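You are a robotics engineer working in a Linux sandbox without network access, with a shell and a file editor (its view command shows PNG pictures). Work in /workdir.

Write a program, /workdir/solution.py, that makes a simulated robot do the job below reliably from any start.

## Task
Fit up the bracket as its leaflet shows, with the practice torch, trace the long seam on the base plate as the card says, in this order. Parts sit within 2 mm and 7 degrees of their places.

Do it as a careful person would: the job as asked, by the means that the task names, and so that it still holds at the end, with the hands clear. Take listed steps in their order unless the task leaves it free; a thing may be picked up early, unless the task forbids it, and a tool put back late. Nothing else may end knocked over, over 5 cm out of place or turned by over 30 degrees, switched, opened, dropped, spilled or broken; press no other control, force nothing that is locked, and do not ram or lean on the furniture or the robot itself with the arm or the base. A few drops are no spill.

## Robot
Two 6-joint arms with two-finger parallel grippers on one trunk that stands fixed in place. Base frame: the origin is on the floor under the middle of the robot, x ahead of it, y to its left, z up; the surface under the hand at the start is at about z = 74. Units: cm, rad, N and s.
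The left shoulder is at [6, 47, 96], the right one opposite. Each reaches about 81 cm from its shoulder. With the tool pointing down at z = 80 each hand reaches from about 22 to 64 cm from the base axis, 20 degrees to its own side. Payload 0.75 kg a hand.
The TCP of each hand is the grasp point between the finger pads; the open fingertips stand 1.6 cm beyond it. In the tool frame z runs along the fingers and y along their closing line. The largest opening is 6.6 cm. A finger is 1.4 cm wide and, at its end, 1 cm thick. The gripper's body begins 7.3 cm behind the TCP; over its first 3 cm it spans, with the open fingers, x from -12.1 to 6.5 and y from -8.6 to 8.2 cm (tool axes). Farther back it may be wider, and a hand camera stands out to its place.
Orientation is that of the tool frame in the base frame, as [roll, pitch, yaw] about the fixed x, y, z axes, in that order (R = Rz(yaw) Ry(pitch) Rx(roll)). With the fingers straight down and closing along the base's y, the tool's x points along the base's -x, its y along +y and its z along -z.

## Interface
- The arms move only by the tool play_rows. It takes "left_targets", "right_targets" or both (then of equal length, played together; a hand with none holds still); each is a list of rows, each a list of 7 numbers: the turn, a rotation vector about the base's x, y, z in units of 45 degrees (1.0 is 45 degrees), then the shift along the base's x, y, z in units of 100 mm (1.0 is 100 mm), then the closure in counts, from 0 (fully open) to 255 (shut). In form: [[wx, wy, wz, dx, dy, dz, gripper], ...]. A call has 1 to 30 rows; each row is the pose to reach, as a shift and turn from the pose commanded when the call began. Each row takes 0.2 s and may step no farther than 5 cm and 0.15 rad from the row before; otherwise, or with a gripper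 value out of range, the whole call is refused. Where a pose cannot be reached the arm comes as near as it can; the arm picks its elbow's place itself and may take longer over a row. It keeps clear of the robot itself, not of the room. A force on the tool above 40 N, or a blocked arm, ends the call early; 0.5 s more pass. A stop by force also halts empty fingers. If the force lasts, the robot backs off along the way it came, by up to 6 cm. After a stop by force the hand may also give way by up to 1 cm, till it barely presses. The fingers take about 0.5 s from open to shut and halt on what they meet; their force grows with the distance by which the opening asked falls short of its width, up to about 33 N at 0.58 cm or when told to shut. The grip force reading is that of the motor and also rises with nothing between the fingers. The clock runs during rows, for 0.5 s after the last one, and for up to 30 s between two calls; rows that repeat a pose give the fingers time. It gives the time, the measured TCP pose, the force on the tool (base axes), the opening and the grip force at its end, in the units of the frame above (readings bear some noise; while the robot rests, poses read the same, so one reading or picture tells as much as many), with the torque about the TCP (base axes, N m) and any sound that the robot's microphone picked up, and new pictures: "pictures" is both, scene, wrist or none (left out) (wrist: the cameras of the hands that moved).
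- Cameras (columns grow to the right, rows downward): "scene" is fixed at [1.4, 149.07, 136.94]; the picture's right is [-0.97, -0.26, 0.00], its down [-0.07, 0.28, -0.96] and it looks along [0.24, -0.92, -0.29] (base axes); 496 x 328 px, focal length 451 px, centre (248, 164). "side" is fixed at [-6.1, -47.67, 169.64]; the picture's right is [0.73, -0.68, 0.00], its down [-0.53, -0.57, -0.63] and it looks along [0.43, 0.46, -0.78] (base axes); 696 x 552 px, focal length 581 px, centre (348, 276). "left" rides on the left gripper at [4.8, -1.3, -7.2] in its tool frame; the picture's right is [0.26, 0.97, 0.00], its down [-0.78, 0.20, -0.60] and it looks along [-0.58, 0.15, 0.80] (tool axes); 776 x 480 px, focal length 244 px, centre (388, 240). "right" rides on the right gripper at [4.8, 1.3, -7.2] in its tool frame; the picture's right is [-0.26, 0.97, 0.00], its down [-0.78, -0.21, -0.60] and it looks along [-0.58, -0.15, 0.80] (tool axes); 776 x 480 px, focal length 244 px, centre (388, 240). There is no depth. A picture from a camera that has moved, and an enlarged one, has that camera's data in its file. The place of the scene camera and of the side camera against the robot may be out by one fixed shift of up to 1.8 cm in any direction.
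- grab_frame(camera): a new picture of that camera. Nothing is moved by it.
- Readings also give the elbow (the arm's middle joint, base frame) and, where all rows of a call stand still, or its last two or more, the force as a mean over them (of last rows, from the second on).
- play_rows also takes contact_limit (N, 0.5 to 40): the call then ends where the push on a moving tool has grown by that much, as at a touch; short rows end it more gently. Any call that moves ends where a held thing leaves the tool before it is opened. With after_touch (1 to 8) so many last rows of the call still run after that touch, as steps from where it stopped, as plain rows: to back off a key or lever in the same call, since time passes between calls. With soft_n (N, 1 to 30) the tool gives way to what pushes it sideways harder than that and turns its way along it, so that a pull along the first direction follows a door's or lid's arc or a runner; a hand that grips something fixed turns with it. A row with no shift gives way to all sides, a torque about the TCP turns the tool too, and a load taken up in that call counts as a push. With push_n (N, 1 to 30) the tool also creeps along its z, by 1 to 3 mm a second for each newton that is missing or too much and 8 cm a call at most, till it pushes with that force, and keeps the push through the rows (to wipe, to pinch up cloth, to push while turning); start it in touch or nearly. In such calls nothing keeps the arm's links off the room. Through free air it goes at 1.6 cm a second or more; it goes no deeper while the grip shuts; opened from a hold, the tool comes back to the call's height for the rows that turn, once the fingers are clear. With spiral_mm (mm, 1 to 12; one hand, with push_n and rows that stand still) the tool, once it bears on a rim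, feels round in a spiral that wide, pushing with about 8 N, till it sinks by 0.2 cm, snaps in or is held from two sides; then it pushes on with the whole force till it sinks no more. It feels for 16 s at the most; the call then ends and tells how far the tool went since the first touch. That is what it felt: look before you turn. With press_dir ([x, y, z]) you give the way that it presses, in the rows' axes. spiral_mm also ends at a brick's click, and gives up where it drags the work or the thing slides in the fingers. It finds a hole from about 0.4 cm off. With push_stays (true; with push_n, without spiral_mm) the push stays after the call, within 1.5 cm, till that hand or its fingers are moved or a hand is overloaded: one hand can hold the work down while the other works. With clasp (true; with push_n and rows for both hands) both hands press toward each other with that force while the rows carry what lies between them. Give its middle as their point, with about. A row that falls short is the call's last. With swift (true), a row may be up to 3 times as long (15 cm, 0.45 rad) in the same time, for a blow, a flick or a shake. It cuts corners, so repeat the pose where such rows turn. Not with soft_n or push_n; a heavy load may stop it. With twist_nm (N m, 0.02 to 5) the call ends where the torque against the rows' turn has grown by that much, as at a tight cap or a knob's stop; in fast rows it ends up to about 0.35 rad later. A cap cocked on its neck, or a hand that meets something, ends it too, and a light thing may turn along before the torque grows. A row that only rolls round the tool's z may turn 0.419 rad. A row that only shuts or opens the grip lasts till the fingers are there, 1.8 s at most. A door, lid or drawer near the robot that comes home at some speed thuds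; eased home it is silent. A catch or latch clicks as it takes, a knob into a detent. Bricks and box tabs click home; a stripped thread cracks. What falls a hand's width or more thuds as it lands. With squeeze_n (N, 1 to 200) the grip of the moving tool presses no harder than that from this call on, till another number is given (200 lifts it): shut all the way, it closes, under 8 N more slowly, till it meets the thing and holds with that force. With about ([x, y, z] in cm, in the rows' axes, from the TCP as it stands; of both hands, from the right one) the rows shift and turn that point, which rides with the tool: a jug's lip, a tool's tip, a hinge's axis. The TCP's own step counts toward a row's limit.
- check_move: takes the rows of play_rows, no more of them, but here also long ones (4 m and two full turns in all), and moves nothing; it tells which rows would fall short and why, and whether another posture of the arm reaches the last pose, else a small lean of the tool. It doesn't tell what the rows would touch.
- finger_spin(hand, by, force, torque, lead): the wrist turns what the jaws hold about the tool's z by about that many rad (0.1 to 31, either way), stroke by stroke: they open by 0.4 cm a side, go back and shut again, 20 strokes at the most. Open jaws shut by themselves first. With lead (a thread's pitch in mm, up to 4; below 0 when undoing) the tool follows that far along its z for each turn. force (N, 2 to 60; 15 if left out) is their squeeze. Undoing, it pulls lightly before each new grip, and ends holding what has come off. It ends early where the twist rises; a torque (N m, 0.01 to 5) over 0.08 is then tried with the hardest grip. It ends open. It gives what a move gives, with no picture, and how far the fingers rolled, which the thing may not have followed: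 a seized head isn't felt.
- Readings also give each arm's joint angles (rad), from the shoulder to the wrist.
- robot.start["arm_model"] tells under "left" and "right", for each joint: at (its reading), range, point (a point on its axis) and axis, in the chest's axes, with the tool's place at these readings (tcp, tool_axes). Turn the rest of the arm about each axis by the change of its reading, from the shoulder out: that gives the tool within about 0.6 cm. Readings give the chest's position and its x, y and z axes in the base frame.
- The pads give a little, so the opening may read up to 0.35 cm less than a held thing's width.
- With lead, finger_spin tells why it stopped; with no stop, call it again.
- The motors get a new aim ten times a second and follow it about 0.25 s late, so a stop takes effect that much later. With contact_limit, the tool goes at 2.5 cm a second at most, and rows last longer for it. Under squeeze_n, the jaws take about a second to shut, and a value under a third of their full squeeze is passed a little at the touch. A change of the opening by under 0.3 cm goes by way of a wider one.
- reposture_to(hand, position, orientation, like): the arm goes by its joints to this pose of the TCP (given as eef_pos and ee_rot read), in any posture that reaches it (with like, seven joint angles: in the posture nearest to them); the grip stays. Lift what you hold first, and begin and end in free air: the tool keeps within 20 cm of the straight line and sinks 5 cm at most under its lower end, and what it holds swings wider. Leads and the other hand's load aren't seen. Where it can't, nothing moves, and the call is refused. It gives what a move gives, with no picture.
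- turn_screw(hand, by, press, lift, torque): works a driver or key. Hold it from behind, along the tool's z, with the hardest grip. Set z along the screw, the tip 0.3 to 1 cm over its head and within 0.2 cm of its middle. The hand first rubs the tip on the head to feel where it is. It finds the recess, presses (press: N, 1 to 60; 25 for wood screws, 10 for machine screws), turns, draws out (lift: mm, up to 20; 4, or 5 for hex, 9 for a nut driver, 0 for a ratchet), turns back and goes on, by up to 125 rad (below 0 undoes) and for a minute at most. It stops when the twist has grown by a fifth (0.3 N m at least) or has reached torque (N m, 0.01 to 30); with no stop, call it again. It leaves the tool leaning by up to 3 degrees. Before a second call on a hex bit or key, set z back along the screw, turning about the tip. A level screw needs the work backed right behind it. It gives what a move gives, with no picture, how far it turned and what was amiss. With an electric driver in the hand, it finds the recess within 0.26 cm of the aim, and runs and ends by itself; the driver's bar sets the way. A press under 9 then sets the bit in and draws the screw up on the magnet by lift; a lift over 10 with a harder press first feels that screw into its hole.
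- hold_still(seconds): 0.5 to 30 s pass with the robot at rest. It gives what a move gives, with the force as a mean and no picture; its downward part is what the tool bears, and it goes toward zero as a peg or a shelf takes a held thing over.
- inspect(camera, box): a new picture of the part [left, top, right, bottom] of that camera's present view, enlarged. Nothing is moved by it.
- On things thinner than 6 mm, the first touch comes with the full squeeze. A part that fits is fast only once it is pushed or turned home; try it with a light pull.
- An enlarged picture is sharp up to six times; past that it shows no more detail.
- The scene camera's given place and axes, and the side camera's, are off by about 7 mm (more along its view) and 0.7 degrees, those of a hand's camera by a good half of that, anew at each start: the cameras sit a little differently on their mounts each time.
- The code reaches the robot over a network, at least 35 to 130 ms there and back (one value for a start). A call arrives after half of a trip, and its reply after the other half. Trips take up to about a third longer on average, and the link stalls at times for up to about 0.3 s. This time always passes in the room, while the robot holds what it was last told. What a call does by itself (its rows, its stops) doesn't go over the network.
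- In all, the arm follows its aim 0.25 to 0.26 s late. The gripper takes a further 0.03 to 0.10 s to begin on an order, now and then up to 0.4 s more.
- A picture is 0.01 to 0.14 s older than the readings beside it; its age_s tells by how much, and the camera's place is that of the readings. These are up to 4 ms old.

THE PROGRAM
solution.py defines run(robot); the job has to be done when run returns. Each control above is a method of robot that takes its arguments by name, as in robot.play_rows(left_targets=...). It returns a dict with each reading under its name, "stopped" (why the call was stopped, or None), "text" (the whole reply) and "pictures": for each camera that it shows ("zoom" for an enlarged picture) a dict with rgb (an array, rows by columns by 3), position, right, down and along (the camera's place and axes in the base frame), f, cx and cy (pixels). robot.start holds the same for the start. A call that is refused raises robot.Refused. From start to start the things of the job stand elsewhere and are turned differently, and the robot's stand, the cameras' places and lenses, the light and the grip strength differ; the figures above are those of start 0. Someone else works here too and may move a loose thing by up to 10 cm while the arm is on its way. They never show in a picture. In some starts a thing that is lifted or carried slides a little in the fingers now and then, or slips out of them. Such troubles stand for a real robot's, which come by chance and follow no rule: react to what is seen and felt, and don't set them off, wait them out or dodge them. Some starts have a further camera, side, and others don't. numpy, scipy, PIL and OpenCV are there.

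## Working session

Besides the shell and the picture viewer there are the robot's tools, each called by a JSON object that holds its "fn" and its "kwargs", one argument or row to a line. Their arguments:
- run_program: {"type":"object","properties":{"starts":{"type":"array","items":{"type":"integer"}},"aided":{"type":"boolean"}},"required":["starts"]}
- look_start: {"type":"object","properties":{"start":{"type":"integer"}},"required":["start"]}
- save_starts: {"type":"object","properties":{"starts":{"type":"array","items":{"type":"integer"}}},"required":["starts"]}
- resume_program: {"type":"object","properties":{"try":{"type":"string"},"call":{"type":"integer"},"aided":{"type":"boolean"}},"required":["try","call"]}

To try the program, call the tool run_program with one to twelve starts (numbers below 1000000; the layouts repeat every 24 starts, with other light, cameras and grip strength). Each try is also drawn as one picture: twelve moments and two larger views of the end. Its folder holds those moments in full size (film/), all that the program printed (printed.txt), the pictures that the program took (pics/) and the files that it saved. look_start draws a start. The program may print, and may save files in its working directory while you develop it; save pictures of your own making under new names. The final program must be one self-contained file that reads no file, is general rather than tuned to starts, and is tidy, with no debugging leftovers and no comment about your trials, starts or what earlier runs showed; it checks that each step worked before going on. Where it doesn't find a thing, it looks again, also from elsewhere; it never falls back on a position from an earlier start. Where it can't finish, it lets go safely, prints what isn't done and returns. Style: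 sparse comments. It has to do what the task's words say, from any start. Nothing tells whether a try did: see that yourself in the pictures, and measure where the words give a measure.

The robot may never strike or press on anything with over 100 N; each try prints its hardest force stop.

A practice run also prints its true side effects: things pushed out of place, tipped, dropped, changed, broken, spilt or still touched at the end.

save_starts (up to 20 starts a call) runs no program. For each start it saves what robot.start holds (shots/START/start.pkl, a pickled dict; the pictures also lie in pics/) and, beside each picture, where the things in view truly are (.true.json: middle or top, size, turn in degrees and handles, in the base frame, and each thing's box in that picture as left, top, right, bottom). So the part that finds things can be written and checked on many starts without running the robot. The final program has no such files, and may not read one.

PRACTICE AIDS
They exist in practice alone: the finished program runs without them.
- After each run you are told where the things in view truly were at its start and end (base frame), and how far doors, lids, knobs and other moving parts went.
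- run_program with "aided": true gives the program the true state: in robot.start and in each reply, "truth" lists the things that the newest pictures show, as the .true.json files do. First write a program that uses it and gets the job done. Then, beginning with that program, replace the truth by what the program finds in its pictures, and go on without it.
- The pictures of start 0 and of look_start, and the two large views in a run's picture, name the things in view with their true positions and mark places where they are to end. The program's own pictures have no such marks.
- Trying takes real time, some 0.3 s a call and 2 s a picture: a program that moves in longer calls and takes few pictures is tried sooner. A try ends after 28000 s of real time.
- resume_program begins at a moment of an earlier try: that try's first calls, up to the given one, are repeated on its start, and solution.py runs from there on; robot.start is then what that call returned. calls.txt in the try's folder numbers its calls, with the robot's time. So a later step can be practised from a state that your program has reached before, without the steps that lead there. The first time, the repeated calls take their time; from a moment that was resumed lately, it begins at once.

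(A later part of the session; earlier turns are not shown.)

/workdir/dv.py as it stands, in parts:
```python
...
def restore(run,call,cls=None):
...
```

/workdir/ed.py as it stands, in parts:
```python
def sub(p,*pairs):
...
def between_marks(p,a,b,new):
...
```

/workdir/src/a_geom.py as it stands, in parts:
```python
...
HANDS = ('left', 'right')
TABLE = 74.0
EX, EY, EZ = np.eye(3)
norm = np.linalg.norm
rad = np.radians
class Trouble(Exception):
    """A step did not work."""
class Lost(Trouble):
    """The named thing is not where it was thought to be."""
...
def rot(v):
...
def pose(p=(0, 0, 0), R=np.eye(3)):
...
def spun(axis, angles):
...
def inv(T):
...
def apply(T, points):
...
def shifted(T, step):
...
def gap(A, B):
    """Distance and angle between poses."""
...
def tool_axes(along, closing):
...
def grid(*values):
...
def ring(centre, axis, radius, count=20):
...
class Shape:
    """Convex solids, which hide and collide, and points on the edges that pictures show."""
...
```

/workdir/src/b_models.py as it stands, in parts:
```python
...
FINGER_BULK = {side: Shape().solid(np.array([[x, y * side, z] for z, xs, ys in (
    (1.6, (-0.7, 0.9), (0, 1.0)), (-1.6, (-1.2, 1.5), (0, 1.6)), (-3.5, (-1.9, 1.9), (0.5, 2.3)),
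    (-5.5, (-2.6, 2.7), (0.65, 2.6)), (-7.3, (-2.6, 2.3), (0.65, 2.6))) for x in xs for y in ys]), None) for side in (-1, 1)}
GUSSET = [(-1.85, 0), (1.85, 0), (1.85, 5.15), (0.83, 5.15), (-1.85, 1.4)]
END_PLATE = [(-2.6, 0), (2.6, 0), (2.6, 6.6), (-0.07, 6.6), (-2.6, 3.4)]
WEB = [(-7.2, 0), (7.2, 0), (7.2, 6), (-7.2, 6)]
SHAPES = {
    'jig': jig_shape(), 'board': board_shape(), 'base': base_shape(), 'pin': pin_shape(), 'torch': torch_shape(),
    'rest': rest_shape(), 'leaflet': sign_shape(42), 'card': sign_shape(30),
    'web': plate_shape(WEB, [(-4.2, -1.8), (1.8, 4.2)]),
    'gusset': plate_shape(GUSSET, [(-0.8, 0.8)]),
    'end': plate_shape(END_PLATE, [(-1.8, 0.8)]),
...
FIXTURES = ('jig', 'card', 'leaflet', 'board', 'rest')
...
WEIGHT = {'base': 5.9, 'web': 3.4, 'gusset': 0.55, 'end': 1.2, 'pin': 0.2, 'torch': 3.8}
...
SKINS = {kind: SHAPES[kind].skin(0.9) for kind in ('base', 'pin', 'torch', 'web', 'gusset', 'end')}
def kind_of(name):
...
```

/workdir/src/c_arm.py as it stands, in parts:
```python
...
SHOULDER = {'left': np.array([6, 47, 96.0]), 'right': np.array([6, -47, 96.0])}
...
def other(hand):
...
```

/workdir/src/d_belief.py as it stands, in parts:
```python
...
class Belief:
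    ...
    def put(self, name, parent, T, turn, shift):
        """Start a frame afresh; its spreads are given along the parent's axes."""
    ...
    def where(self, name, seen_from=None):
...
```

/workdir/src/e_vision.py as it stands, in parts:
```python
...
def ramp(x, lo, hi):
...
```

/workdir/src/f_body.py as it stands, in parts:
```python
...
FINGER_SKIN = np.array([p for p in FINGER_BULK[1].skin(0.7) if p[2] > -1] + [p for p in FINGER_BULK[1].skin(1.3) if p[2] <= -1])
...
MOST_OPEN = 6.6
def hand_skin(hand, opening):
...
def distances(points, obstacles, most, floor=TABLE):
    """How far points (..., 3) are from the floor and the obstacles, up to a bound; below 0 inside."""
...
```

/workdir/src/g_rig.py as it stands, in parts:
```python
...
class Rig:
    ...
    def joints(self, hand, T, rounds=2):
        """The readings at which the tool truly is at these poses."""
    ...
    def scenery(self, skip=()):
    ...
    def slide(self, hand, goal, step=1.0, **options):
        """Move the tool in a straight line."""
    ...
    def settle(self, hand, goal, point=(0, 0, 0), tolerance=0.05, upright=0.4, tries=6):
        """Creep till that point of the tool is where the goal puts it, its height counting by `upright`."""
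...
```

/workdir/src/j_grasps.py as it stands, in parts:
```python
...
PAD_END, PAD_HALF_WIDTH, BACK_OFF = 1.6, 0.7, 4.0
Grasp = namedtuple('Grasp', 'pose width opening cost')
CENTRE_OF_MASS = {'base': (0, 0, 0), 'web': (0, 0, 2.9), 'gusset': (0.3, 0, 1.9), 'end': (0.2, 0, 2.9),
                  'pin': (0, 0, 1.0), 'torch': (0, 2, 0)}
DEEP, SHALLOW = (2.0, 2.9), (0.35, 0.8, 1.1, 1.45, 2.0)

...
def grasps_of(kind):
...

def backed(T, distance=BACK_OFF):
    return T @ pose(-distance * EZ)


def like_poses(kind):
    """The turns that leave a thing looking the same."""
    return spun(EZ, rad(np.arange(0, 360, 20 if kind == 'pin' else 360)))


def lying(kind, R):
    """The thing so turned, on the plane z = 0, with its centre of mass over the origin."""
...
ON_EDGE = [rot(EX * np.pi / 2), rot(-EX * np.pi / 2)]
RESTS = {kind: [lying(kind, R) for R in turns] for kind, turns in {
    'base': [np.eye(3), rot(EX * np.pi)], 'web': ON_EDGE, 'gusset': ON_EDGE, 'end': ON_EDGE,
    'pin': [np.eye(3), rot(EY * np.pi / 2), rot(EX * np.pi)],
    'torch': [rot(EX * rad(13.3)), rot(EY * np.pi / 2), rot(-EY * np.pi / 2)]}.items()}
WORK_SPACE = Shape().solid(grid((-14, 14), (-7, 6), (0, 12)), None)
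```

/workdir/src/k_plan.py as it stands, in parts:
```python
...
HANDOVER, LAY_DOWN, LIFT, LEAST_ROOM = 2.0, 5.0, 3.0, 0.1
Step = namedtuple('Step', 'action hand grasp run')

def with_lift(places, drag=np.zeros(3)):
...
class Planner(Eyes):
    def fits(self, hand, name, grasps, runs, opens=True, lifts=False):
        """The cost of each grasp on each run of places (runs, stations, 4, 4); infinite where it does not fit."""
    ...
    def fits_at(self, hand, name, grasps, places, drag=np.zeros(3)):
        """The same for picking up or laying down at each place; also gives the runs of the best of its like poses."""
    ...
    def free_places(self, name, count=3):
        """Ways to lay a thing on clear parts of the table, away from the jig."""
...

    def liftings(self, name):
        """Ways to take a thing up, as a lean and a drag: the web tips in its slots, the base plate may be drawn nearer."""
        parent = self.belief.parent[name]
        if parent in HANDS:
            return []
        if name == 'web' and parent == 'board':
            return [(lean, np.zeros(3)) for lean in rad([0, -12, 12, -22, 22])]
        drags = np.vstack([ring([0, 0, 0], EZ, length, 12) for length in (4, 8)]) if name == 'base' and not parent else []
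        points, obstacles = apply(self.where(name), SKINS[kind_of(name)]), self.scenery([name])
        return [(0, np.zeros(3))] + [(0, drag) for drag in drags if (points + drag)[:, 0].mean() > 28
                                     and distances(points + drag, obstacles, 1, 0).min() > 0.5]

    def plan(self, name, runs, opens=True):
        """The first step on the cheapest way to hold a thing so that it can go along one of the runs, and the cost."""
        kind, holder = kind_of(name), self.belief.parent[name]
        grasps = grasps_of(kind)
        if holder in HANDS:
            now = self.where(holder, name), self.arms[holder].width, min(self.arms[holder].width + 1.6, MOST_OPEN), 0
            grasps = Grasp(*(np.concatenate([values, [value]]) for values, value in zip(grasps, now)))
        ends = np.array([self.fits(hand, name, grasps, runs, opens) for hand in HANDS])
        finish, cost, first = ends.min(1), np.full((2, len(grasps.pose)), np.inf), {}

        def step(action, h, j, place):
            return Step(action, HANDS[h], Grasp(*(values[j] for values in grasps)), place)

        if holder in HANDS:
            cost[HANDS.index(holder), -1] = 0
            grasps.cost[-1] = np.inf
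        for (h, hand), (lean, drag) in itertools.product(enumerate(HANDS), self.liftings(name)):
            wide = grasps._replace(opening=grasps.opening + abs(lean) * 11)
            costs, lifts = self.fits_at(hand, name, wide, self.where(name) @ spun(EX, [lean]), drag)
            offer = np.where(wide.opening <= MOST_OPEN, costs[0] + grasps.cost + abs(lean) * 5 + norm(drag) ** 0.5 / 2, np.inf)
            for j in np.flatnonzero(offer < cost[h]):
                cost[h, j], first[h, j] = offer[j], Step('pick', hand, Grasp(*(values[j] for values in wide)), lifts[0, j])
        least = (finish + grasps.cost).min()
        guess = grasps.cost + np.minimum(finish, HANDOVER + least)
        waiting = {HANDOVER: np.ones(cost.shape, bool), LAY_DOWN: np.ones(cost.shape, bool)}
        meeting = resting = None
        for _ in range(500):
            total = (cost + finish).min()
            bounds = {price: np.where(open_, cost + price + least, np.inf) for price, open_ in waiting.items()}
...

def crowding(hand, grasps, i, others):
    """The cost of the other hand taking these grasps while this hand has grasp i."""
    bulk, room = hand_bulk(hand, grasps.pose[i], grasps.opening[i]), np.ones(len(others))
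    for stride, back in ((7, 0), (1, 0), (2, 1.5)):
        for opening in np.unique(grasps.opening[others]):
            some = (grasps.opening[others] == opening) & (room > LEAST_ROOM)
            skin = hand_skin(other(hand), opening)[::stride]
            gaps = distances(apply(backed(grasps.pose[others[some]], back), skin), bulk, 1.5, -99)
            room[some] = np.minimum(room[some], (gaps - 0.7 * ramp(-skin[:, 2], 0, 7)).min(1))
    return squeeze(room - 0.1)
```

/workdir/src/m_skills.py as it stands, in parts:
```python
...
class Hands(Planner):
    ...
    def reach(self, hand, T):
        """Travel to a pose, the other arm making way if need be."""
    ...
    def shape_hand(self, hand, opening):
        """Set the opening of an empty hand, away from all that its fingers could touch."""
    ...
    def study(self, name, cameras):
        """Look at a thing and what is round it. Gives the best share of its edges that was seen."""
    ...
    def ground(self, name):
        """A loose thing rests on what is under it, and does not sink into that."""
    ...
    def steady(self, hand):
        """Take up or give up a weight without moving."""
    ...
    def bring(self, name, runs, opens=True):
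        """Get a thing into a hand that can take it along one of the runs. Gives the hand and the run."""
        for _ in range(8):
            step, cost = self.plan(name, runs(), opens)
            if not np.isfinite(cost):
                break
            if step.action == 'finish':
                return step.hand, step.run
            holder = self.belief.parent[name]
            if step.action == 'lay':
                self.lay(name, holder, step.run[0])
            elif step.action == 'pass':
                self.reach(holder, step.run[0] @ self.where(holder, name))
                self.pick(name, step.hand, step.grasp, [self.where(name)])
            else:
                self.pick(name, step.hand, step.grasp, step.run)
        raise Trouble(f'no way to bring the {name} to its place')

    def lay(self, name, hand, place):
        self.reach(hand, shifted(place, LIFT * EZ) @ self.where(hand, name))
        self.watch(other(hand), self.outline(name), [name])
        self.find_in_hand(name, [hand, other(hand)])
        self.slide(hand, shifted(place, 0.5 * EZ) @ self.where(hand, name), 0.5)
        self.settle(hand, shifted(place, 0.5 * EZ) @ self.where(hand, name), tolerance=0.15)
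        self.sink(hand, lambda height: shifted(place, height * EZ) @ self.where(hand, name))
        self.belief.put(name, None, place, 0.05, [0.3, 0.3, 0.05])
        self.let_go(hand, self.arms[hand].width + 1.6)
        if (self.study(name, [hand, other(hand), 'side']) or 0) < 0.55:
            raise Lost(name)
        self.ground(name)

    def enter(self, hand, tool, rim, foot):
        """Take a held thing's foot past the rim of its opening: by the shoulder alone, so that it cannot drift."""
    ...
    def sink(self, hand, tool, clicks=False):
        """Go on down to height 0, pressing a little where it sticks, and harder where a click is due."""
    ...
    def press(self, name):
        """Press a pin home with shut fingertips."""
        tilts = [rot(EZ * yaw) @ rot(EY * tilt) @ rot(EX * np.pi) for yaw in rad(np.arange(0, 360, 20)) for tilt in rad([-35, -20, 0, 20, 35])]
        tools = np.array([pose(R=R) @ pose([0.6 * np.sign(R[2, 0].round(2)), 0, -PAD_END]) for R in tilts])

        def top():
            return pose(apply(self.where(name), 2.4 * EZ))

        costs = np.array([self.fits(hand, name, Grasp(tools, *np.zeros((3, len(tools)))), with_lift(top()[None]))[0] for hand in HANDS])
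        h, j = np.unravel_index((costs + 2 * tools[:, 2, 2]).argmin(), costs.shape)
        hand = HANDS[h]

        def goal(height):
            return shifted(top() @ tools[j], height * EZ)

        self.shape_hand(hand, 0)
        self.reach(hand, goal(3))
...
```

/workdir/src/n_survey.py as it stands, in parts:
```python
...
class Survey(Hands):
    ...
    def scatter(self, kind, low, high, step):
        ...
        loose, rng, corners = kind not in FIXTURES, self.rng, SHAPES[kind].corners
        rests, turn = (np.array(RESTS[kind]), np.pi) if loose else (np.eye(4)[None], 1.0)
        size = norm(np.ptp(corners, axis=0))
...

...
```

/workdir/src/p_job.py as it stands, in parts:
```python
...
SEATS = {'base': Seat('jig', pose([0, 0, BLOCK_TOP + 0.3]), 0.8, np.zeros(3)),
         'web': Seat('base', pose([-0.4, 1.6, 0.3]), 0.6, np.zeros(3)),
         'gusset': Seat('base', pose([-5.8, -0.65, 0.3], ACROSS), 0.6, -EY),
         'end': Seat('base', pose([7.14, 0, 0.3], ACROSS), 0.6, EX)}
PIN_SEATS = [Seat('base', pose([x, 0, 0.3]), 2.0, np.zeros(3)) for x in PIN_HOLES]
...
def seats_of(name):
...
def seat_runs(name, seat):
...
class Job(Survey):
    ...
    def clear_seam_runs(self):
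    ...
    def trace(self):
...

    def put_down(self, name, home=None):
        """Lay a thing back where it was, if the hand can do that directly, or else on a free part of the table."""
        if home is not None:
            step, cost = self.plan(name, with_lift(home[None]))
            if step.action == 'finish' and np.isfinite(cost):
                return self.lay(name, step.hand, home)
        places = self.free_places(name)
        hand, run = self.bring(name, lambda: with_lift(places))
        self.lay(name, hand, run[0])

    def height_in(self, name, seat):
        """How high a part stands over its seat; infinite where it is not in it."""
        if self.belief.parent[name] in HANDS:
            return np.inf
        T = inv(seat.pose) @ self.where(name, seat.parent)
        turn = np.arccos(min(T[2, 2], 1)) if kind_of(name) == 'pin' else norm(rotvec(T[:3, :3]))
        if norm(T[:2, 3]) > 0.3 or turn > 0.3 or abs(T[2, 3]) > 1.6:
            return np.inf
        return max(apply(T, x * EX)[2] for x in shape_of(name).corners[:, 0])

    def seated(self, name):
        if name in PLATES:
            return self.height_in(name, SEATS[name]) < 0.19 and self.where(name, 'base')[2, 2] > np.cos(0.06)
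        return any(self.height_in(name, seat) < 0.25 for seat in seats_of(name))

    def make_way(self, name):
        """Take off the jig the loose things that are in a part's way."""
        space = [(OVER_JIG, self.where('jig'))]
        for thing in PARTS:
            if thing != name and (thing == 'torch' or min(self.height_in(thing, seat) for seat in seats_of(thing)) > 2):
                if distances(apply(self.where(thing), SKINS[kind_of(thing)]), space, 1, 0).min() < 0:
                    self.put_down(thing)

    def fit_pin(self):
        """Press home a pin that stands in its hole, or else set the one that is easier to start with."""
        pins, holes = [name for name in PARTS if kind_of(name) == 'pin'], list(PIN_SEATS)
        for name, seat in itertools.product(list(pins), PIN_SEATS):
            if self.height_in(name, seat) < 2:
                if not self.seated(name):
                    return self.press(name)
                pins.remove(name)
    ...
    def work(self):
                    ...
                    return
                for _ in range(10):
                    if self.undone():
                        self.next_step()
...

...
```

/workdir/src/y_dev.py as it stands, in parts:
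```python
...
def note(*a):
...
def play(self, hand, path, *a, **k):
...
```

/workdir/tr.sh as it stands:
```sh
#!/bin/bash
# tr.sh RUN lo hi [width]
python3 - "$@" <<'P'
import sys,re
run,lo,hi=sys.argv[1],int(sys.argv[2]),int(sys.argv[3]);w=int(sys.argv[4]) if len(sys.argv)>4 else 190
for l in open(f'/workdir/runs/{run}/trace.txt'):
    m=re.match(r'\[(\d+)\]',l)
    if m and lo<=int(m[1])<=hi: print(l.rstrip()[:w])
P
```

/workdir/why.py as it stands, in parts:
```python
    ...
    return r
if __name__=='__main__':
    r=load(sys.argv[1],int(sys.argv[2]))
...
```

```bash
cd /workdir
cat > drops.py <<'E'
from dv import *
import sys,re,time
def steps(run):
    out={}
    for l in open(f'/workdir/runs/{run}/trace.txt'):
        m=re.match(r'\[(\d+)\] STEP (.*)',l)
        if m: out.setdefault(m[2].strip(),int(m[1]))
    return out
def cases(run,step,n,rng):
    r=restore(run+'$',steps(run)[step]);name={'seam':'torch'}.get(step,step)
    if name.startswith('pin'): name=[p for p in ('pin 0','pin 1') if not r.seated(p)][0]
    k=kind_of(name);a=apply(r.where(name),CENTRE_OF_MASS[k]);b=r.where('jig')[:3,3];m=np.array([36,0,0])
    ob=r.scenery([name])
    while n:
        s=rng.uniform();p=[a+(b-a)*s,a+(m-a)*s,m+(b-m)*s][rng.integers(3)]+rng.normal(size=3)*3
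        rest=RESTS[k][rng.choice([1]*6+[0,2]) if k=='pin' else rng.integers(len(RESTS[k]))]
        for z in (0,1.2,1.0,3.4):
            T=pose([p[0],p[1],TABLE+z])@spun(EZ,rng.uniform(0,7))@rest
            pts=apply(T,SKINS[k]);c=apply(T,CENTRE_OF_MASS[k])*[1,1,0]+(TABLE+z)*EZ
            if distances(pts+0.15*EZ,ob,1).min()>0 and distances(c[None],ob,1).min()<0.15: break
        else: continue
        r.belief.put(name,None,T,0.01,0.05);r.ground(name);n-=1
        yield r,name,T
if __name__=='__main__':
  for step in sys.argv[2:]:
    rng=np.random.default_rng(1);res=[];t=time.time()
    for run in ['028_start0','028_start1','028_start3','028_start4','028_start5']:
        if step not in steps(run): continue
        for r,name,T in cases(run,step,int(sys.argv[1]),rng):
            seat=[s for s in seats_of(name)][0] if name!='torch' else None
            if name.startswith('pin'): seat=[s for s in PIN_SEATS if all(r.height_in(p,s)>2 for p in ('pin 0','pin 1'))][0]
            runs=r.clear_seam_runs() if name=='torch' else r.where(seat.parent)@seat_runs(name,seat)
            st,c=r.plan(name,runs,name!='torch');res.append(c)
            if not np.isfinite(c) and os.environ.get('V'): print('   ',run[-1],apply(T,CENTRE_OF_MASS[kind_of(name)]).round(1),'x',T[:3,0].round(1),'z',T[:3,2].round(1))
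    res=np.array(res);print(step,'ok',np.isfinite(res).sum(),'of',len(res),'median',np.median(res[np.isfinite(res)]).round(1) if np.isfinite(res).any() else '',f'{(time.time()-t)/len(res):.1f}s',flush=True)
E
(python3 drops.py 6 base web "pin 1" & python3 drops.py 6 gusset end seam; wait)
```

```text
gusset ok 11 of 30 median 8.9 1.8s
end ok 10 of 30 median 11.4 1.9s
base ok 28 of 30 median 12.4 4.1s
web ok 8 of 30 median 12.6 0.8s
seam ok 24 of 24 median 1.4 3.5s
pin 1 ok 14 of 18 median 3.1 7.5s
```

```bash
cd /workdir && cat ed.py; cat > /tmp/g.py <<'E'
import sys;sys.path.insert(0,'/workdir')
from dv import *
for k in ('web','gusset','end','base','pin'):
    g=grasps_of(k);T=RESTS[k][k=='pin'];tools=T@g.pose
    low=np.array([apply(t,hand_skin('left',o)[:2*len(FINGER_SKIN)])[:,2].min() for t,o in zip(tools,g.opening)])
    ok=(low>0.1)&(tools[:,2,2]<0)
    print(k,len(g.cost),sorted({(int(round(np.degrees(np.arccos(-t[2,2])))),float(w),round(float(l),2),round(float(c),1)) for t,l,c,w in zip(tools[ok],low[ok],g.cost[ok],g.width[ok])})[:40])
E
python3 /tmp/g.py
```

```text
def sub(p,*pairs):
    p=p if '/' in p else __import__('glob').glob('/workdir/src/'+p+'_*.py')[0]
    s=open(p).read()
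    for a,b in pairs:
        assert a in s,(p,a)
        s=s.replace(a,b)
    open(p,'w').write(s)
def between_marks(p,a,b,new):
    p=p if '/' in p else __import__('glob').glob('/workdir/src/'+p+'_*.py')[0]
    s=open(p).read();i=s.index(a);j=s.index(b,i) if b else len(s)
    open(p,'w').write(s[:i]+new+s[j:])
web 528 [(15, 6.0, 0.1, 4.5)]
gusset 722 [(0, 3.7, 0.1, 3.8)]
end 776 [(0, 5.2, 0.1, 3.5), (0, 5.2, 0.1, 3.7), (15, 5.2, 0.1, 4.1), (15, 5.2, 0.11, 4.1), (75, 5.2, 0.14, 3.7)]
base 704 [(0, 5.8, 0.2, 3.2), (0, 5.8, 0.2, 3.9), (0, 5.8, 0.2, 4.5), (15, 5.8, 0.14, 4.8), (15, 5.8, 0.14, 4.9), (15, 5.8, 0.15, 4.0), (15, 5.8, 0.16, 4.4), (15, 5.8, 0.19, 4.8), (15, 5.8, 0.19, 4.9), (15, 5.8, 0.2, 4.0), (15, 5.8, 0.21, 4.4), (60, 5.8, 0.11, 4.3), (75, 5.8, 0.15, 5.0)]
pin 616 [(0, 1.8, 0.19, 1.6), (0, 1.8, 0.19, 1.7), (15, 0.8, 0.12, 3.0), (15, 1.8, 0.12, 1.6), (15, 1.8, 0.15, 1.7), (15, 1.8, 0.16, 1.6), (15, 1.8, 0.16, 1.7), (15, 1.8, 0.17, 1.6), (15, 1.8, 0.18, 1.6), (15, 1.8, 0.2, 1.7), (15, 1.8, 0.21, 1.6), (15, 1.8, 0.21, 1.7), (15, 1.8, 0.22, 1.6), (30, 0.8, 0.2, 3.5), (30, 1.8, 0.16, 1.7), (30, 1.8, 0.19, 1.9), (30, 1.8, 0.19, 2.0), (30, 1.8, 0.29, 1.9), (30, 1.8, 0.29, 2.0), (45, 1.8, 0.11, 2.0), (45, 1.8, 0.12, 2.1), (45, 1.8, 0.14, 1.7), (45, 1.8, 0.19, 1.7), (45, 1.8, 0.19, 1.8), (45, 1.8, 0.21, 2.3), (45, 1.8, 0.26, 2.1), (45, 1.8, 0.26, 2.3), (45, 1.8, 0.26, 2.4), (45, 1.8, 0.35, 2.3), (45, 1.8, 0.4, 2.3), (45, 1.8, 0.4, 2.4), (60, 1.8, 0.1, 1.3), (60, 1.8, 0.13, 1.9), (60, 1.8, 0.15, 2.2), (60, 1.8, 0.15, 2.3), (60, 1.8, 0.17, 1.6), (60, 1.8, 0.23, 1.5), (60, 1.8, 0.26, 2.2), (60, 1.8, 0.28, 2.6), (60, 1.8, 0.3, 1.9)]
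```

```bash
cd /workdir && python3 - <<'E'
from ed import *
between_marks('j','DEEP, SHALLOW','def backed','''DEEP, SHALLOW = (2.0, 2.9), (0.8, 1.1, 1.45, 2.0)


def box_outline(a0, a1, b0, b1):
    return [(a0, b0), (a1, b0), (a1, b1), (a0, b1)]


def lying(kind, R):
    """The thing so turned, on the plane z = 0, with its centre of mass over the origin."""
    T = pose(R=R)
    return shifted(T, -np.r_[apply(T, CENTRE_OF_MASS[kind])[:2], apply(T, SHAPES[kind].corners)[:, 2].min()])


ON_EDGE = [rot(EX * np.pi / 2), rot(-EX * np.pi / 2)]
RESTS = {kind: [lying(kind, R) for R in turns] for kind, turns in {
    'base': [np.eye(3), rot(EX * np.pi)], 'web': ON_EDGE, 'gusset': ON_EDGE, 'end': ON_EDGE,
    'pin': [np.eye(3), rot(EY * np.pi / 2), rot(EX * np.pi)],
    'torch': [rot(EX * rad(13.3)), rot(EY * np.pi / 2), rot(-EY * np.pi / 2)]}.items()}
# Where the pads can bear: closing axis, middle along it, width, outline in the other two axes, offsets, depths, cost.
PATCHES = {
    'base': [(1, 0, 5.8, box_outline(-11, 11, -0.3, 0.3), (-1.5, -0.9, 0, 0.9, 1.5), SHALLOW, 0),
             (2, 0, 0.6, box_outline(-11, 11, -2.9, 2.9), (0,), (3.2,), 1)],
    'web': [(1, 0, 0.5, WEB, (-3, -1.5, 0, 1.5, 3), DEEP, 0),
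            (2, 3, 6, box_outline(-1.8, 1.8, -0.25, 0.25), (-0.6, 0, 0.6), SHALLOW[:2], 1)],
    'gusset': [(1, 0, 0.5, GUSSET, (-1.5, -0.75, 0, 0.75, 1.5), (1.5, 2.2), 0),
               (0, 0, 3.7, box_outline(-0.25, 0.25, 0, 1.4), (-1.2, -0.8, -0.4, 0, 0.4, 0.8, 1.2), SHALLOW[:2], 1),
               (2, 2.575, 5.15, box_outline(0.83, 1.85, -0.25, 0.25), (-1.4, -1, -0.5, 0.5, 1, 1.4), SHALLOW[:1], 1)],
    'end': [(1, 0, 0.5, END_PLATE, (-1.8, -0.9, 0, 0.9, 1.8), DEEP, 0),
            (0, 0, 5.2, box_outline(-0.25, 0.25, 0, 3.4), (-1, -0.5, 0, 0.5, 1), SHALLOW[:2], 1)],
    'pin': [(1, 0, 1.8, box_outline(-0.15, 0.15, 0, 2.3), (-0.35, 0, 0.35), (0.8, 1.1, 1.5, 1.9), 0),
            (1, 0, 0.8, box_outline(-0.15, 0.15, -2, 0), (-2.5, 0, 2.5), (0.9, 1.5), 1),
            (2, 0.2, 4.4, box_outline(-0.28, 0.28, -0.28, 0.28), (0,), (1.3,), 1)],
    'torch': [(0, 0, 3, box_outline(-5.4, 5.4, -1, 1), (-2.5, 0, 2.5), (1.9, 2.7), 0),
              (2, 0, 3.5, box_outline(-0.8, 0.8, -5.4, 5.4), (-2.5, 0, 2.5), (1.9, 2.7), 0)],
}


def patch_grasps(kind, axis, middle, width, outline, offsets, depths, extra):
    """The grasps on a patch: at the given depths, and as deep as the fingers get where the thing lies on the table."""
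    plane, closing = np.delete(np.eye(3), axis, 0), np.eye(3)[axis]
    centre = plane @ CENTRE_OF_MASS[kind]
    low, high, heft = np.min(outline, 0), np.max(outline, 0), 0.12 + WEIGHT[kind] / 7
    points = grid(*(np.arange(a + 0.05, b, 0.1) for a, b in zip(low, high)))
    sides = ConvexHull(outline).equations
    points = points[(points @ sides[:, :2].T + sides[:, 2]).max(1) < 0] - centre
    rests = [rest for rest in RESTS[kind] if abs(rest[2, axis]) < 0.01]
    for angle, offset, flip in itertools.product(rad(np.arange(0, 360, 15)), offsets, (-1, 1)):
        along, across = np.array([np.cos(angle), np.sin(angle)]), np.array([-np.sin(angle), np.cos(angle)])
        strip = points[abs(points @ across - offset) < PAD_HALF_WIDTH]
        if not len(strip):
            continue
        first = (strip @ along).min()
        start = pose((centre + offset * across + (first - PAD_END) * along) @ plane + middle * closing,
                     tool_axes(along @ plane, closing * flip))
        flush = [(apply(T, FINGER_BULK[1].corners)[:, 2].min() - 0.18) / -T[2, 2] for T in rests @ start[None].repeat(len(rests), 0)
                 if T[2, 2] < -0.4] if rests else []
        for depth, gain in [(depth, 0) for depth in depths] + [(depth, 0.2) for depth in flush if depth < depths[0]]:
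            tip = first + depth + gain
            borne = strip[strip @ along < tip]
            if len(borne) > 12:
                sure = ((borne @ along < tip - 0.2) & (abs(borne @ across - offset) < PAD_HALF_WIDTH - 0.15)).mean()
                lever, moment = norm(borne - borne.mean(0), axis=1).mean(), norm(borne.mean(0)) * heft
                cost = extra + (0.3 + 0.35 * moment) / lever + 1.5 * (1 - sure) + (0.5 + heft) * ramp(depth, 2.2, 0.3)
                if cost < 5.2 + 7 * gain:
                    yield start @ pose(depth * EZ), width, min(width + 1.6, MOST_OPEN), cost


@functools.cache
def grasps_of(kind):
    found = [grasp for patch in PATCHES[kind] for grasp in patch_grasps(kind, *patch)]
    thing = [(SHAPES[kind], np.eye(4))]
    found = [grasp for grasp in found if all(
        distances(apply(grasp[0], hand_skin(hand, grasp[1] + 0.5)), thing, 1, -99).min() > 0.2 for hand in HANDS)]
    return Grasp(*map(np.array, zip(*found)))


''')
between_marks('j','    return spun(EZ, rad(np.arange(0, 360, 20 if','WORK_SPACE','''    return spun(EZ, rad(np.arange(0, 360, 20 if kind == 'pin' else 360)))


''')
sub('j',("""        flush = [(apply(T, FINGER_BULK[1].corners)[:, 2].min() - 0.18) / -T[2, 2] for T in rests @ start[None].repeat(len(rests), 0)
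                 if T[2, 2] < -0.4] if rests else []
""","""        flush = [(apply(T, FINGER_BULK[1].corners)[:, 2].min() - 0.18) / -T[2, 2] for T in rests @ start if T[2, 2] < -0.4]
"""),("rests = [rest for rest in RESTS[kind] if abs(rest[2, axis]) < 0.01]","rests = RESTS[kind][abs(RESTS[kind][:, 2, axis]) < 0.01]"),
("RESTS = {kind: [lying(kind, R) for R in turns] for","RESTS = {kind: np.array([lying(kind, R) for R in turns]) for"))
sub('n',("(np.array(RESTS[kind]), np.pi)","(RESTS[kind], np.pi)"))
E
python3 /tmp/g.py
```

```text
Traceback (most recent call last):
  File "/tmp/g.py", line 4, in <module>
    g=grasps_of(k);T=RESTS[k][k=='pin'];tools=T@g.pose
                                              ~^~~~~~~
ValueError: operands could not be broadcast together with remapped shapes [original->remapped]: (0,2,4,4)->(0,2,newaxis,newaxis) (640,4,4)->(640,newaxis,newaxis)  and requested shape (4,4)
```

```bash
cd /workdir && sed -i "s/RESTS\[k\]\[k=='pin'\]/RESTS[k][int(k=='pin')]/; s/sorted({.*/{(w,a):round(min(c for t,c,v in zip(tools[ok],g.cost[ok],g.width[ok]) if v==w and round(np.degrees(np.arccos(-t[2,2])))==a),1).item() for w,a in sorted({(float(w),round(np.degrees(np.arccos(-t[2,2])))) for t,w in zip(tools[ok],g.width[ok])})})/" /tmp/g.py && python3 /tmp/g.py
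```

```text
web 640 {(6.0, 0): 3.7, (6.0, 15): 4.0, (6.0, 30): 4.7, (6.0, 45): 5.1, (6.0, 60): 4.9}
gusset 914 {(3.7, 0): 3.5, (3.7, 15): 3.8, (3.7, 30): 4.4, (3.7, 45): 4.7, (3.7, 60): 4.8, (3.7, 75): 4.0, (5.15, 15): 4.1, (5.15, 30): 4.6, (5.15, 45): 5.3, (5.15, 75): 4.6}
end 952 {(5.2, 0): 3.4, (5.2, 15): 3.7, (5.2, 30): 4.2, (5.2, 45): 4.5, (5.2, 60): 4.6, (5.2, 75): 4.0}
base 784 {(5.8, 0): 2.9, (5.8, 15): 3.2, (5.8, 30): 3.9, (5.8, 45): 4.2, (5.8, 60): 4.2, (5.8, 75): 5.0}
pin 724 {(0.8, 0): 3.1, (0.8, 15): 3.0, (0.8, 30): 3.5, (0.8, 45): 5.2, (0.8, 75): 3.3, (1.8, 0): 1.6, (1.8, 15): 1.6, (1.8, 30): 1.5, (1.8, 45): 1.7, (1.8, 60): 1.3, (1.8, 75): 1.0, (4.4, 0): 2.8, (4.4, 15): 2.8, (4.4, 30): 2.8, (4.4, 45): 2.9, (4.4, 60): 3.1}
```

```bash
cd /workdir && python3 - <<'E'
from ed import *
between_marks('k','    def liftings','    def plan','''    def liftings(self, name):
        """Ways to take a thing up: the pose that shutting the fingers gives it, by what turn, and how it is then drawn along.
        The web tips in its slots, a lying pin swivels, and a heavy plate may be drawn nearer."""
        parent, T, still = self.belief.parent[name], self.where(name), np.zeros(3)
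        if parent in HANDS:
            return []
        if name == 'web' and parent == 'board':
            return [(T @ spun(EX, lean), abs(lean) * 11, still) for lean in rad([0, -12, 12, -22, 22])]
        if kind_of(name) == 'pin':
            T, cap = pose(T[:3, 3], tool_axes(T[:3, 2], np.cross(EZ, T[:3, 2]) + 1e-6)), pose(apply(T, 1.1 * EZ))
            swivels = rad([0, -13, 13, -26, 26] if abs(T[2, 2]) < 0.5 else [0])
            return [(cap @ spun(EZ, swivel) @ inv(cap) @ T, abs(swivel) * 1.5, still) for swivel in swivels]
        drags = np.vstack([ring([0, 0, 0], EZ, length, 12) for length in (4, 8)]) if name in ('base', 'web') and not parent else []
        points, obstacles = apply(T, SKINS[kind_of(name)]), self.scenery([name])
        return [(T, 0, drag) for drag in [still] + [drag for drag in drags if (points + drag)[:, 0].mean() > 28
                                                    and distances(points + drag, obstacles, 1, 0).min() > 0.5]]

''')
sub('k',("""        for (h, hand), (lean, drag) in itertools.product(enumerate(HANDS), self.liftings(name)):
            wide = grasps._replace(opening=grasps.opening + abs(lean) * 11)
            costs, lifts = self.fits_at(hand, name, wide, self.where(name) @ spun(EX, [lean]), drag)
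            offer = np.where(wide.opening <= MOST_OPEN, costs[0] + grasps.cost + abs(lean) * 5 + norm(drag) ** 0.5 / 2, np.inf)
""","""        for (h, hand), (place, wider, drag) in itertools.product(enumerate(HANDS), self.liftings(name)):
            wide = grasps._replace(opening=grasps.opening + wider)
            costs, lifts = self.fits_at(hand, name, wide, place[None], drag)
            extra = 5 * gap(place[:3, 2], self.where(name)[:3, 2]) + norm(drag) ** 0.5 / 2
            offer = np.where(wide.opening <= MOST_OPEN, costs[0] + grasps.cost + extra, np.inf)
"""),("5 * gap(place[:3, 2], self.where(name)[:3, 2])","5 * norm(place[:3, 2] - self.where(name)[:3, 2])"),
("the pose that shutting the fingers gives it, by what turn, and how it is then drawn along.","the pose that the shutting fingers give it, how much wider they open, and a drag."))
E
(V=1 python3 drops.py 6 web "pin 1" > /tmp/o1 & V=1 python3 drops.py 6 gusset end > /tmp/o2; wait; cat /tmp/o1 /tmp/o2)
```

```text
    0 [ 47.8 -14.5  75.2] x [0.6 0.8 0. ] z [-0.8  0.6  0. ]
    1 [ 58.2 -24.6  75.2] x [0.7 0.7 0. ] z [-0.7  0.7  0. ]
    1 [61.6  4.2 75.4] x [0.4 0.9 0. ] z [-0.9  0.4  0. ]
    1 [62.3  2.9 75.4] x [-0.8  0.5  0. ] z [0.5 0.8 0. ]
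    1 [61.5  0.7 75.4] x [-0.6 -0.8  0. ] z [ 0.8 -0.6  0. ]
    1 [61.8  7.5 75.4] x [-0.1 -1.   0. ] z [ 1.  -0.1  0. ]
    3 [44.3 -1.4 75.2] x [0.9 0.3 0. ] z [ 0.3 -0.9  0. ]
    3 [46.9 -6.  75.2] x [-0.9  0.3  0. ] z [-0.3 -0.9  0. ]
    3 [53.3 17.8 75.4] x [ 0.3 -0.9  0. ] z [-0.9 -0.3  0. ]
    3 [47.  -1.4 75.2] x [1.  0.2 0. ] z [-0.2  1.   0. ]
    4 [ 50.5 -21.1  75.2] x [ 0.8 -0.6  0. ] z [-0.6 -0.8  0. ]
    5 [ 50.6 -14.6  75.2] x [1.  0.3 0. ] z [-0.3  1.   0. ]
    5 [54.6  3.3 75.4] x [0.9 0.4 0. ] z [ 0.4 -0.9  0. ]
    5 [53.1  6.1 75.4] x [0.1 1.  0. ] z [ 1.  -0.1  0. ]
    5 [ 50.3 -13.1  75.2] x [ 0.9 -0.5  0. ] z [0.5 0.9 0. ]
web ok 15 of 30 median 11.9 2.3s
    0 [57.   7.2 74.9] x [-0. -0. -1.] z [-0.8 -0.6  0. ]
pin 1 ok 17 of 18 median 3.8 10.1s
    1 [52.9 -2.4 75.4] x [ 0.7 -0.7  0. ] z [-0.7 -0.7  0. ]
    1 [ 59.8 -23.6  75.2] x [-0.9  0.4  0. ] z [0.4 0.9 0. ]
    1 [ 59.2 -24.5  75.2] x [0.2 1.  0. ] z [-1.   0.2  0. ]
    1 [ 54.6 -24.7  75.2] x [1.  0.1 0. ] z [-0.1  1.   0. ]
    3 [44.8  2.6 77.6] x [ 0.6 -0.8  0. ] z [-0.8 -0.6  0. ]
    3 [49.6 19.8 75.4] x [-0.7 -0.7  0. ] z [-0.7  0.7  0. ]
    4 [42.9  5.3 75.4] x [-0.8  0.5  0. ] z [0.5 0.8 0. ]
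    5 [ 50.6 -16.4  75.2] x [-0.9  0.3  0. ] z [-0.3 -0.9  0. ]
gusset ok 22 of 30 median 8.8 3.1s
    0 [ 49.4 -14.5  75.2] x [0.7 0.7 0. ] z [-0.7  0.7  0. ]
    0 [ 48.9 -13.1  75.2] x [0.5 0.9 0. ] z [-0.9  0.5  0. ]
    0 [ 49.9 -11.9  75.2] x [ 1.  -0.3  0. ] z [0.3 1.  0. ]
    0 [41.3 -8.  74.2] x [-1.  -0.2  0. ] z [ 0.2 -1.   0. ]
    0 [ 51.  -12.   75.2] x [ 1.  -0.1  0. ] z [-0.1 -1.   0. ]
    1 [ 56.4 -20.6  75.2] x [0.4 0.9 0. ] z [ 0.9 -0.4  0. ]
    1 [ 59.3 -24.6  75.2] x [0.2 1.  0. ] z [-1.   0.2  0. ]
    3 [44.7 -3.8 75.2] x [1.  0.1 0. ] z [-0.1  1.   0. ]
    3 [34.4  7.7 74.2] x [ 0.1 -1.   0. ] z [1.  0.1 0. ]
    4 [ 52.1 -19.7  75.2] x [-0.7 -0.7  0. ] z [-0.7  0.7  0. ]
    5 [40.1 -1.4 74.2] x [-0.1 -1.   0. ] z [-1.   0.1  0. ]
    5 [ 50.2 -12.9  75.2] x [-0.8 -0.6  0. ] z [ 0.6 -0.8  0. ]
end ok 18 of 30 median 9.2 2.9s
```

```bash
cd /workdir && python3 - <<'E'
from ed import *
sub('j',("WORK_SPACE = Shape()","""def fingertips(opening):
    \"\"\"Ways to bear down on the origin with the fingers' ends.\"\"\"
    turns = [rot(EZ * yaw) @ rot(EY * tilt) @ rot(EX * np.pi) for yaw, tilt in rad(grid(range(0, 360, 20), (-50, -35, -20, 0, 20, 35, 50)))]
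    tools = np.array([pose(R=R) @ pose([0.6 * np.sign(-R[2, 0].round(2)), 0, -PAD_END]) for R in turns])
    return Grasp(tools, *np.full((2, len(tools)), opening), 2 + 2 * tools[:, 2, 2])


WORK_SPACE = Shape()"""))
E
python3 - <<'E'
import sys;sys.path.insert(0,'/workdir')
from dv import *
for sg in (1,-1):
  for tilt in (-35,35):
    R=rot(EY*rad(tilt))@rot(EX*np.pi);T=pose(R=R)@pose([0.6*sg*np.sign(R[2,0]),0,-PAD_END]);print(sg,tilt,apply(T,[[-.7,0,1.6],[.7,0,1.6]]))
E
```

```text
1 -35 [[-0.08  0.   -0.06]
 [ 1.06  0.    0.75]]
1 35 [[-1.06  0.    0.75]
 [ 0.08  0.   -0.06]]
-1 -35 [[-1.06  0.   -0.75]
 [ 0.08  0.    0.06]]
-1 35 [[-0.08  0.    0.06]
 [ 1.06  0.   -0.75]]
```

```bash
cd /workdir && python3 - <<'E'
from ed import *
sub('j',("0.6 * np.sign(-R[2, 0].round(2))","PAD_HALF_WIDTH * np.sign(R[2, 0].round(2))"))
sub('m',("""        tilts = [rot(EZ * yaw) @ rot(EY * tilt) @ rot(EX * np.pi) for yaw in rad(np.arange(0, 360, 20)) for tilt in rad([-35, -20, 0, 20, 35])]
        tools = np.array([pose(R=R) @ pose([0.6 * np.sign(R[2, 0].round(2)), 0, -PAD_END]) for R in tilts])

""","""        tips = fingertips(0)

"""),
("""        costs = np.array([self.fits(hand, name, Grasp(tools, *np.zeros((3, len(tools)))), with_lift(top()[None]))[0] for hand in HANDS])
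        h, j = np.unravel_index((costs + 2 * tools[:, 2, 2]).argmin(), costs.shape)
        hand = HANDS[h]
""","""        costs = np.array([self.fits(hand, name, tips, with_lift(top()[None]))[0] for hand in HANDS]) + tips.cost
        h, j = np.unravel_index(costs.argmin(), costs.shape)
        hand = HANDS[h]
        if np.isinf(costs[h, j]):
            raise Trouble(f'no way to press the {name}')
"""),("top() @ tools[j]","top() @ tips.pose[j]"),
("""            if not np.isfinite(cost):
                break
            if step.action == 'finish':
                return step.hand, step.run
            holder = self.belief.parent[name]
            if step.action == 'lay':
""","""            holder = self.belief.parent[name]
            if np.isinf(cost):
                self.unblock(name, runs, opens)
            elif step.action == 'finish':
                return step.hand, step.run
            elif step.action == 'lay':
"""),("for _ in range(8):\n            step, cost","for _ in range(10):\n            step, cost"),
("""    def lay(self, name, hand, place):
""","""    def put_down(self, name, home=None):
        \"\"\"Lay a thing back where it was, if the hand can do that directly, or else on a free part of the table.\"\"\"
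        if home is not None:
            step, cost = self.plan(name, with_lift(home[None]))
            if step.action == 'finish' and np.isfinite(cost):
                return self.lay(name, step.hand, home)
        places = self.free_places(name)
        hand, run = self.bring(name, lambda: with_lift(places))
        self.lay(name, hand, run[0])

    def unblock(self, name, runs, opens):
        \"\"\"Free the hand, or take away a loose thing that is in the way, or slide the thing to where it can be grasped.\"\"\"
        def movable(thing):
            return np.isfinite(self.plan(thing, with_lift(self.free_places(thing)))[1])

        if self.belief.parent[name] in HANDS:
            if not movable(name):
                raise Trouble(f'no way to put down the {name}')
            return self.put_down(name)
        for thing in [thing for thing in self.things if thing not in (name, *FIXTURES) and not self.belief.parent[thing]]:
            self.things.remove(thing)
            freed = np.isfinite(self.plan(name, runs(), opens)[1])
            self.things.append(thing)
            if freed and movable(thing):
                return self.put_down(thing)
        self.shove(name)

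    def shove(self, name):
        \"\"\"Bear down on a thing with the fingertips and slide it.\"\"\"
        hand, tool, moves = self.plan_shove(name)
        start = self.where(name)
        self.shape_hand(hand, SHOVE_OPENING[kind_of(name) in ('pin', 'torch')])
        self.reach(hand, shifted(tool, LIFT * EZ))
        if (self.study(name, [hand, 'side']) or 0) < 0.5 or gap(start, self.where(name))[0] > 1:
            raise Lost(name)
        self.settle(hand, shifted(tool, 0.6 * EZ), tolerance=0.15)
        self.sink(hand, lambda height: shifted(tool, (height - 0.6) * EZ))
        self.play(hand, self.joints(hand, moves @ self.where(hand)), push=8)
        note('shoved', (self.where(hand) - moves[-1] @ tool)[:3, 3], self.arms[hand].force, moves[-1] @ start)
        self.steady(hand)
        self.slide(hand, shifted(self.where(hand), LIFT * EZ), 0.6)
        self.belief.put(name, None, moves[-1] @ start, 0.1, 0.4)
        self.taken.add(name)
        self.check_resting(name, hand)

    def check_resting(self, name, hand):
        if (self.study(name, [hand, other(hand), 'side']) or 0) < 0.55:
            raise Lost(name)
        self.ground(name)

    def lay(self, name, hand, place):
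"""),
("""        if (self.study(name, [hand, other(hand), 'side']) or 0) < 0.55:
            raise Lost(name)
        self.ground(name)

    def enter""","""        self.check_resting(name, hand)

    def enter"""))
between_marks('p','    def put_down','    def height_in','')
sub('k',("""

def crowding(""","""
    def plan_shove(self, name):
        \"\"\"A hand, its pose on top of a thing, and the moves that slide the thing to where it is easier to grasp.\"\"\"
        kind, T, obstacles = kind_of(name), self.where(name), self.scenery([name])
        grasps, tips = grasps_of(kind), fingertips(SHOVE_OPENING[kind in ('pin', 'torch')])
        points, middle = apply(T, SKINS[kind]), apply(T, CENTRE_OF_MASS[kind])
        column = middle + np.arange(0, 4, 0.05)[:, None] * EZ
        top = column[np.argmax(distances(column, [(SHAPES[kind], T)], 1, 0) > 0)]
        strokes = self.rng.uniform(-1, 1, (300, 3)) * [12, 12, 1] * self.rng.uniform(0.3, 1, (300, 1))

        def moves(strokes, count):
            parts = strokes[..., None, :] * np.linspace(0, 1, count)[:, None]
            return pose(top + parts * [1, 1, 0], rot(parts * EZ)) @ pose(-top)

        room = distances(apply(moves(strokes, 9), points + 0.3 * EZ), obstacles, 3, 0).min(-1)
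        strokes, room = (values[room.min(1) > min(room[0, 0], 0.2) - 0.1] for values in (strokes, room))
        runs = moves(strokes, 3) @ pose(top)
        far = norm(runs[:, -1, None, :3, 3] - list(SHOULDER.values()), axis=-1).min(1)
        merit = room[:, -1] - 0.3 * (far - 58).clip(0) - 0.05 * norm(strokes * [1, 1, 6], axis=1)
        best = np.argsort(-merit)[:60]
        ends = moves(strokes[best], 2)[:, 1] @ T
        picking = np.min([(self.fits_at(hand, name, grasps, ends)[0] + grasps.cost).min(1, initial=16) for hand in HANDS], 0)
        costs = np.array([self.fits(hand, name, tips, runs[best]) for hand in HANDS]) + tips.cost + (picking - merit[best])[:, None]
        if not np.isfinite(costs).any():
            raise Trouble(f'no way to take up the {name}')
        h, k, j = np.unravel_index(costs.argmin(), costs.shape)
        note('shove', name, HANDS[h], strokes[best[k]], picking[k])
        return HANDS[h], runs[best[k], 0] @ tips.pose[j], moves(strokes[best[k]], 30)


def crowding("""),("Step = namedtuple","SHOVE_OPENING = (1.0, 0.0)\nStep = namedtuple"))
E
cat > /tmp/sh.py <<'E'
import sys;sys.path.insert(0,'/workdir')
from drops import *
import builtins
import dv
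dv.note=lambda *a: print('     ',*a)
for step in sys.argv[1:]:
    rng=np.random.default_rng(1)
    for run in ['028_start0','028_start1','028_start3','028_start4','028_start5']:
        if step not in steps(run): continue
        for r,name,T in cases(run,step,6,rng):
            seat=SEATS[name];runs=r.where(seat.parent)@seat_runs(name,seat)
            if np.isfinite(r.plan(name,runs)[1]): continue
            print('   ',run[-1],apply(T,CENTRE_OF_MASS[kind_of(name)]).round(1),'x',T[:3,0].round(1),'z',T[:3,2].round(1))
            for k in range(3):
                t=time.time()
                try: h,tool,m=r.plan_shove(name)
                except Trouble as e: print('     ',e);break
                r.belief.put(name,None,m[-1]@r.where(name),0.01,0.05)
                c=r.plan(name,runs)[1];print('       ->',round(c,1),round(time.time()-t,1))
                if np.isfinite(c): break
E
sed -i 's/distances(pts+0.15\*EZ,ob,1).min()>0 and/distances(pts+np.array([.15,1,2,3])[:,None,None]*EZ,ob,1).min()>0 and/' drops.py
(python3 /tmp/sh.py web > /tmp/o1 2>&1 & python3 /tmp/sh.py end > /tmp/o2 2>&1; wait; cat /tmp/o1 /tmp/o2)
```

```text
    1 [64.6  3.2 75.4] x [0.8 0.5 0. ] z [ 0.5 -0.8  0. ]
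      no way to take up the web
    1 [64.   4.7 75.4] x [-1.  -0.2  0. ] z [ 0.2 -1.   0. ]
      no way to take up the web
    1 [62.   0.7 75.4] x [ 0.3 -1.   0. ] z [1.  0.3 0. ]
      no way to take up the web
    4 [54.   3.5 75.4] x [ 1.  -0.2  0. ] z [0.2 1.  0. ]
      shove web left [-4.79  9.27 -0.84] 5.7961384070151105
       -> 9.5 6.0
    4 [55.5 10.  75.4] x [0.6 0.8 0. ] z [ 0.8 -0.6  0. ]
      shove web left [-2.14  8.47  0.3 ] 4.130694618364393
       -> 8.3 7.9
    4 [53.9  6.4 75.4] x [-0.8 -0.6  0. ] z [ 0.6 -0.8  0. ]
      shove web left [-0.65 10.31 -0.69] 6.491519621155159
       -> 10.8 5.2
    5 [53.1  6.1 75.4] x [0.1 1.  0. ] z [ 1.  -0.1  0. ]
      shove web left [-0.6   8.63 -0.07] 6.705368565826639
       -> 10.8 6.0
    0 [41.3 -8.  74.2] x [-1.  -0.2  0. ] z [ 0.2 -1.   0. ]
      shove end right [-2.57 -1.54  0.06] 4.451842596028898
       -> 5.2 10.5
    1 [55.3 -1.8 75.4] x [-0.4 -0.9  0. ] z [-0.9  0.4  0. ]
      shove end left [-7.13 10.42  0.56] 5.040031320876812
       -> 9.2 9.5
    3 [34.4  7.7 74.2] x [ 0.1 -1.   0. ] z [1.  0.1 0. ]
      shove end left [-4.81 -2.04  0.41] 4.548050606926108
       -> 7.6 18.8
    4 [43.9 -1.9 75.2] x [-0.8  0.6  0. ] z [-0.6 -0.8  0. ]
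      shove end right [-9.34  3.54  0.4 ] 4.684319726559537
       -> 5.8 14.6
    5 [40.3  7.5 75.4] x [0.9 0.5 0. ] z [-0.5  0.9  0. ]
      shove end left [ 0.07  3.68 -0.27] 4.711906726977229
       -> 7.8 11.5
```

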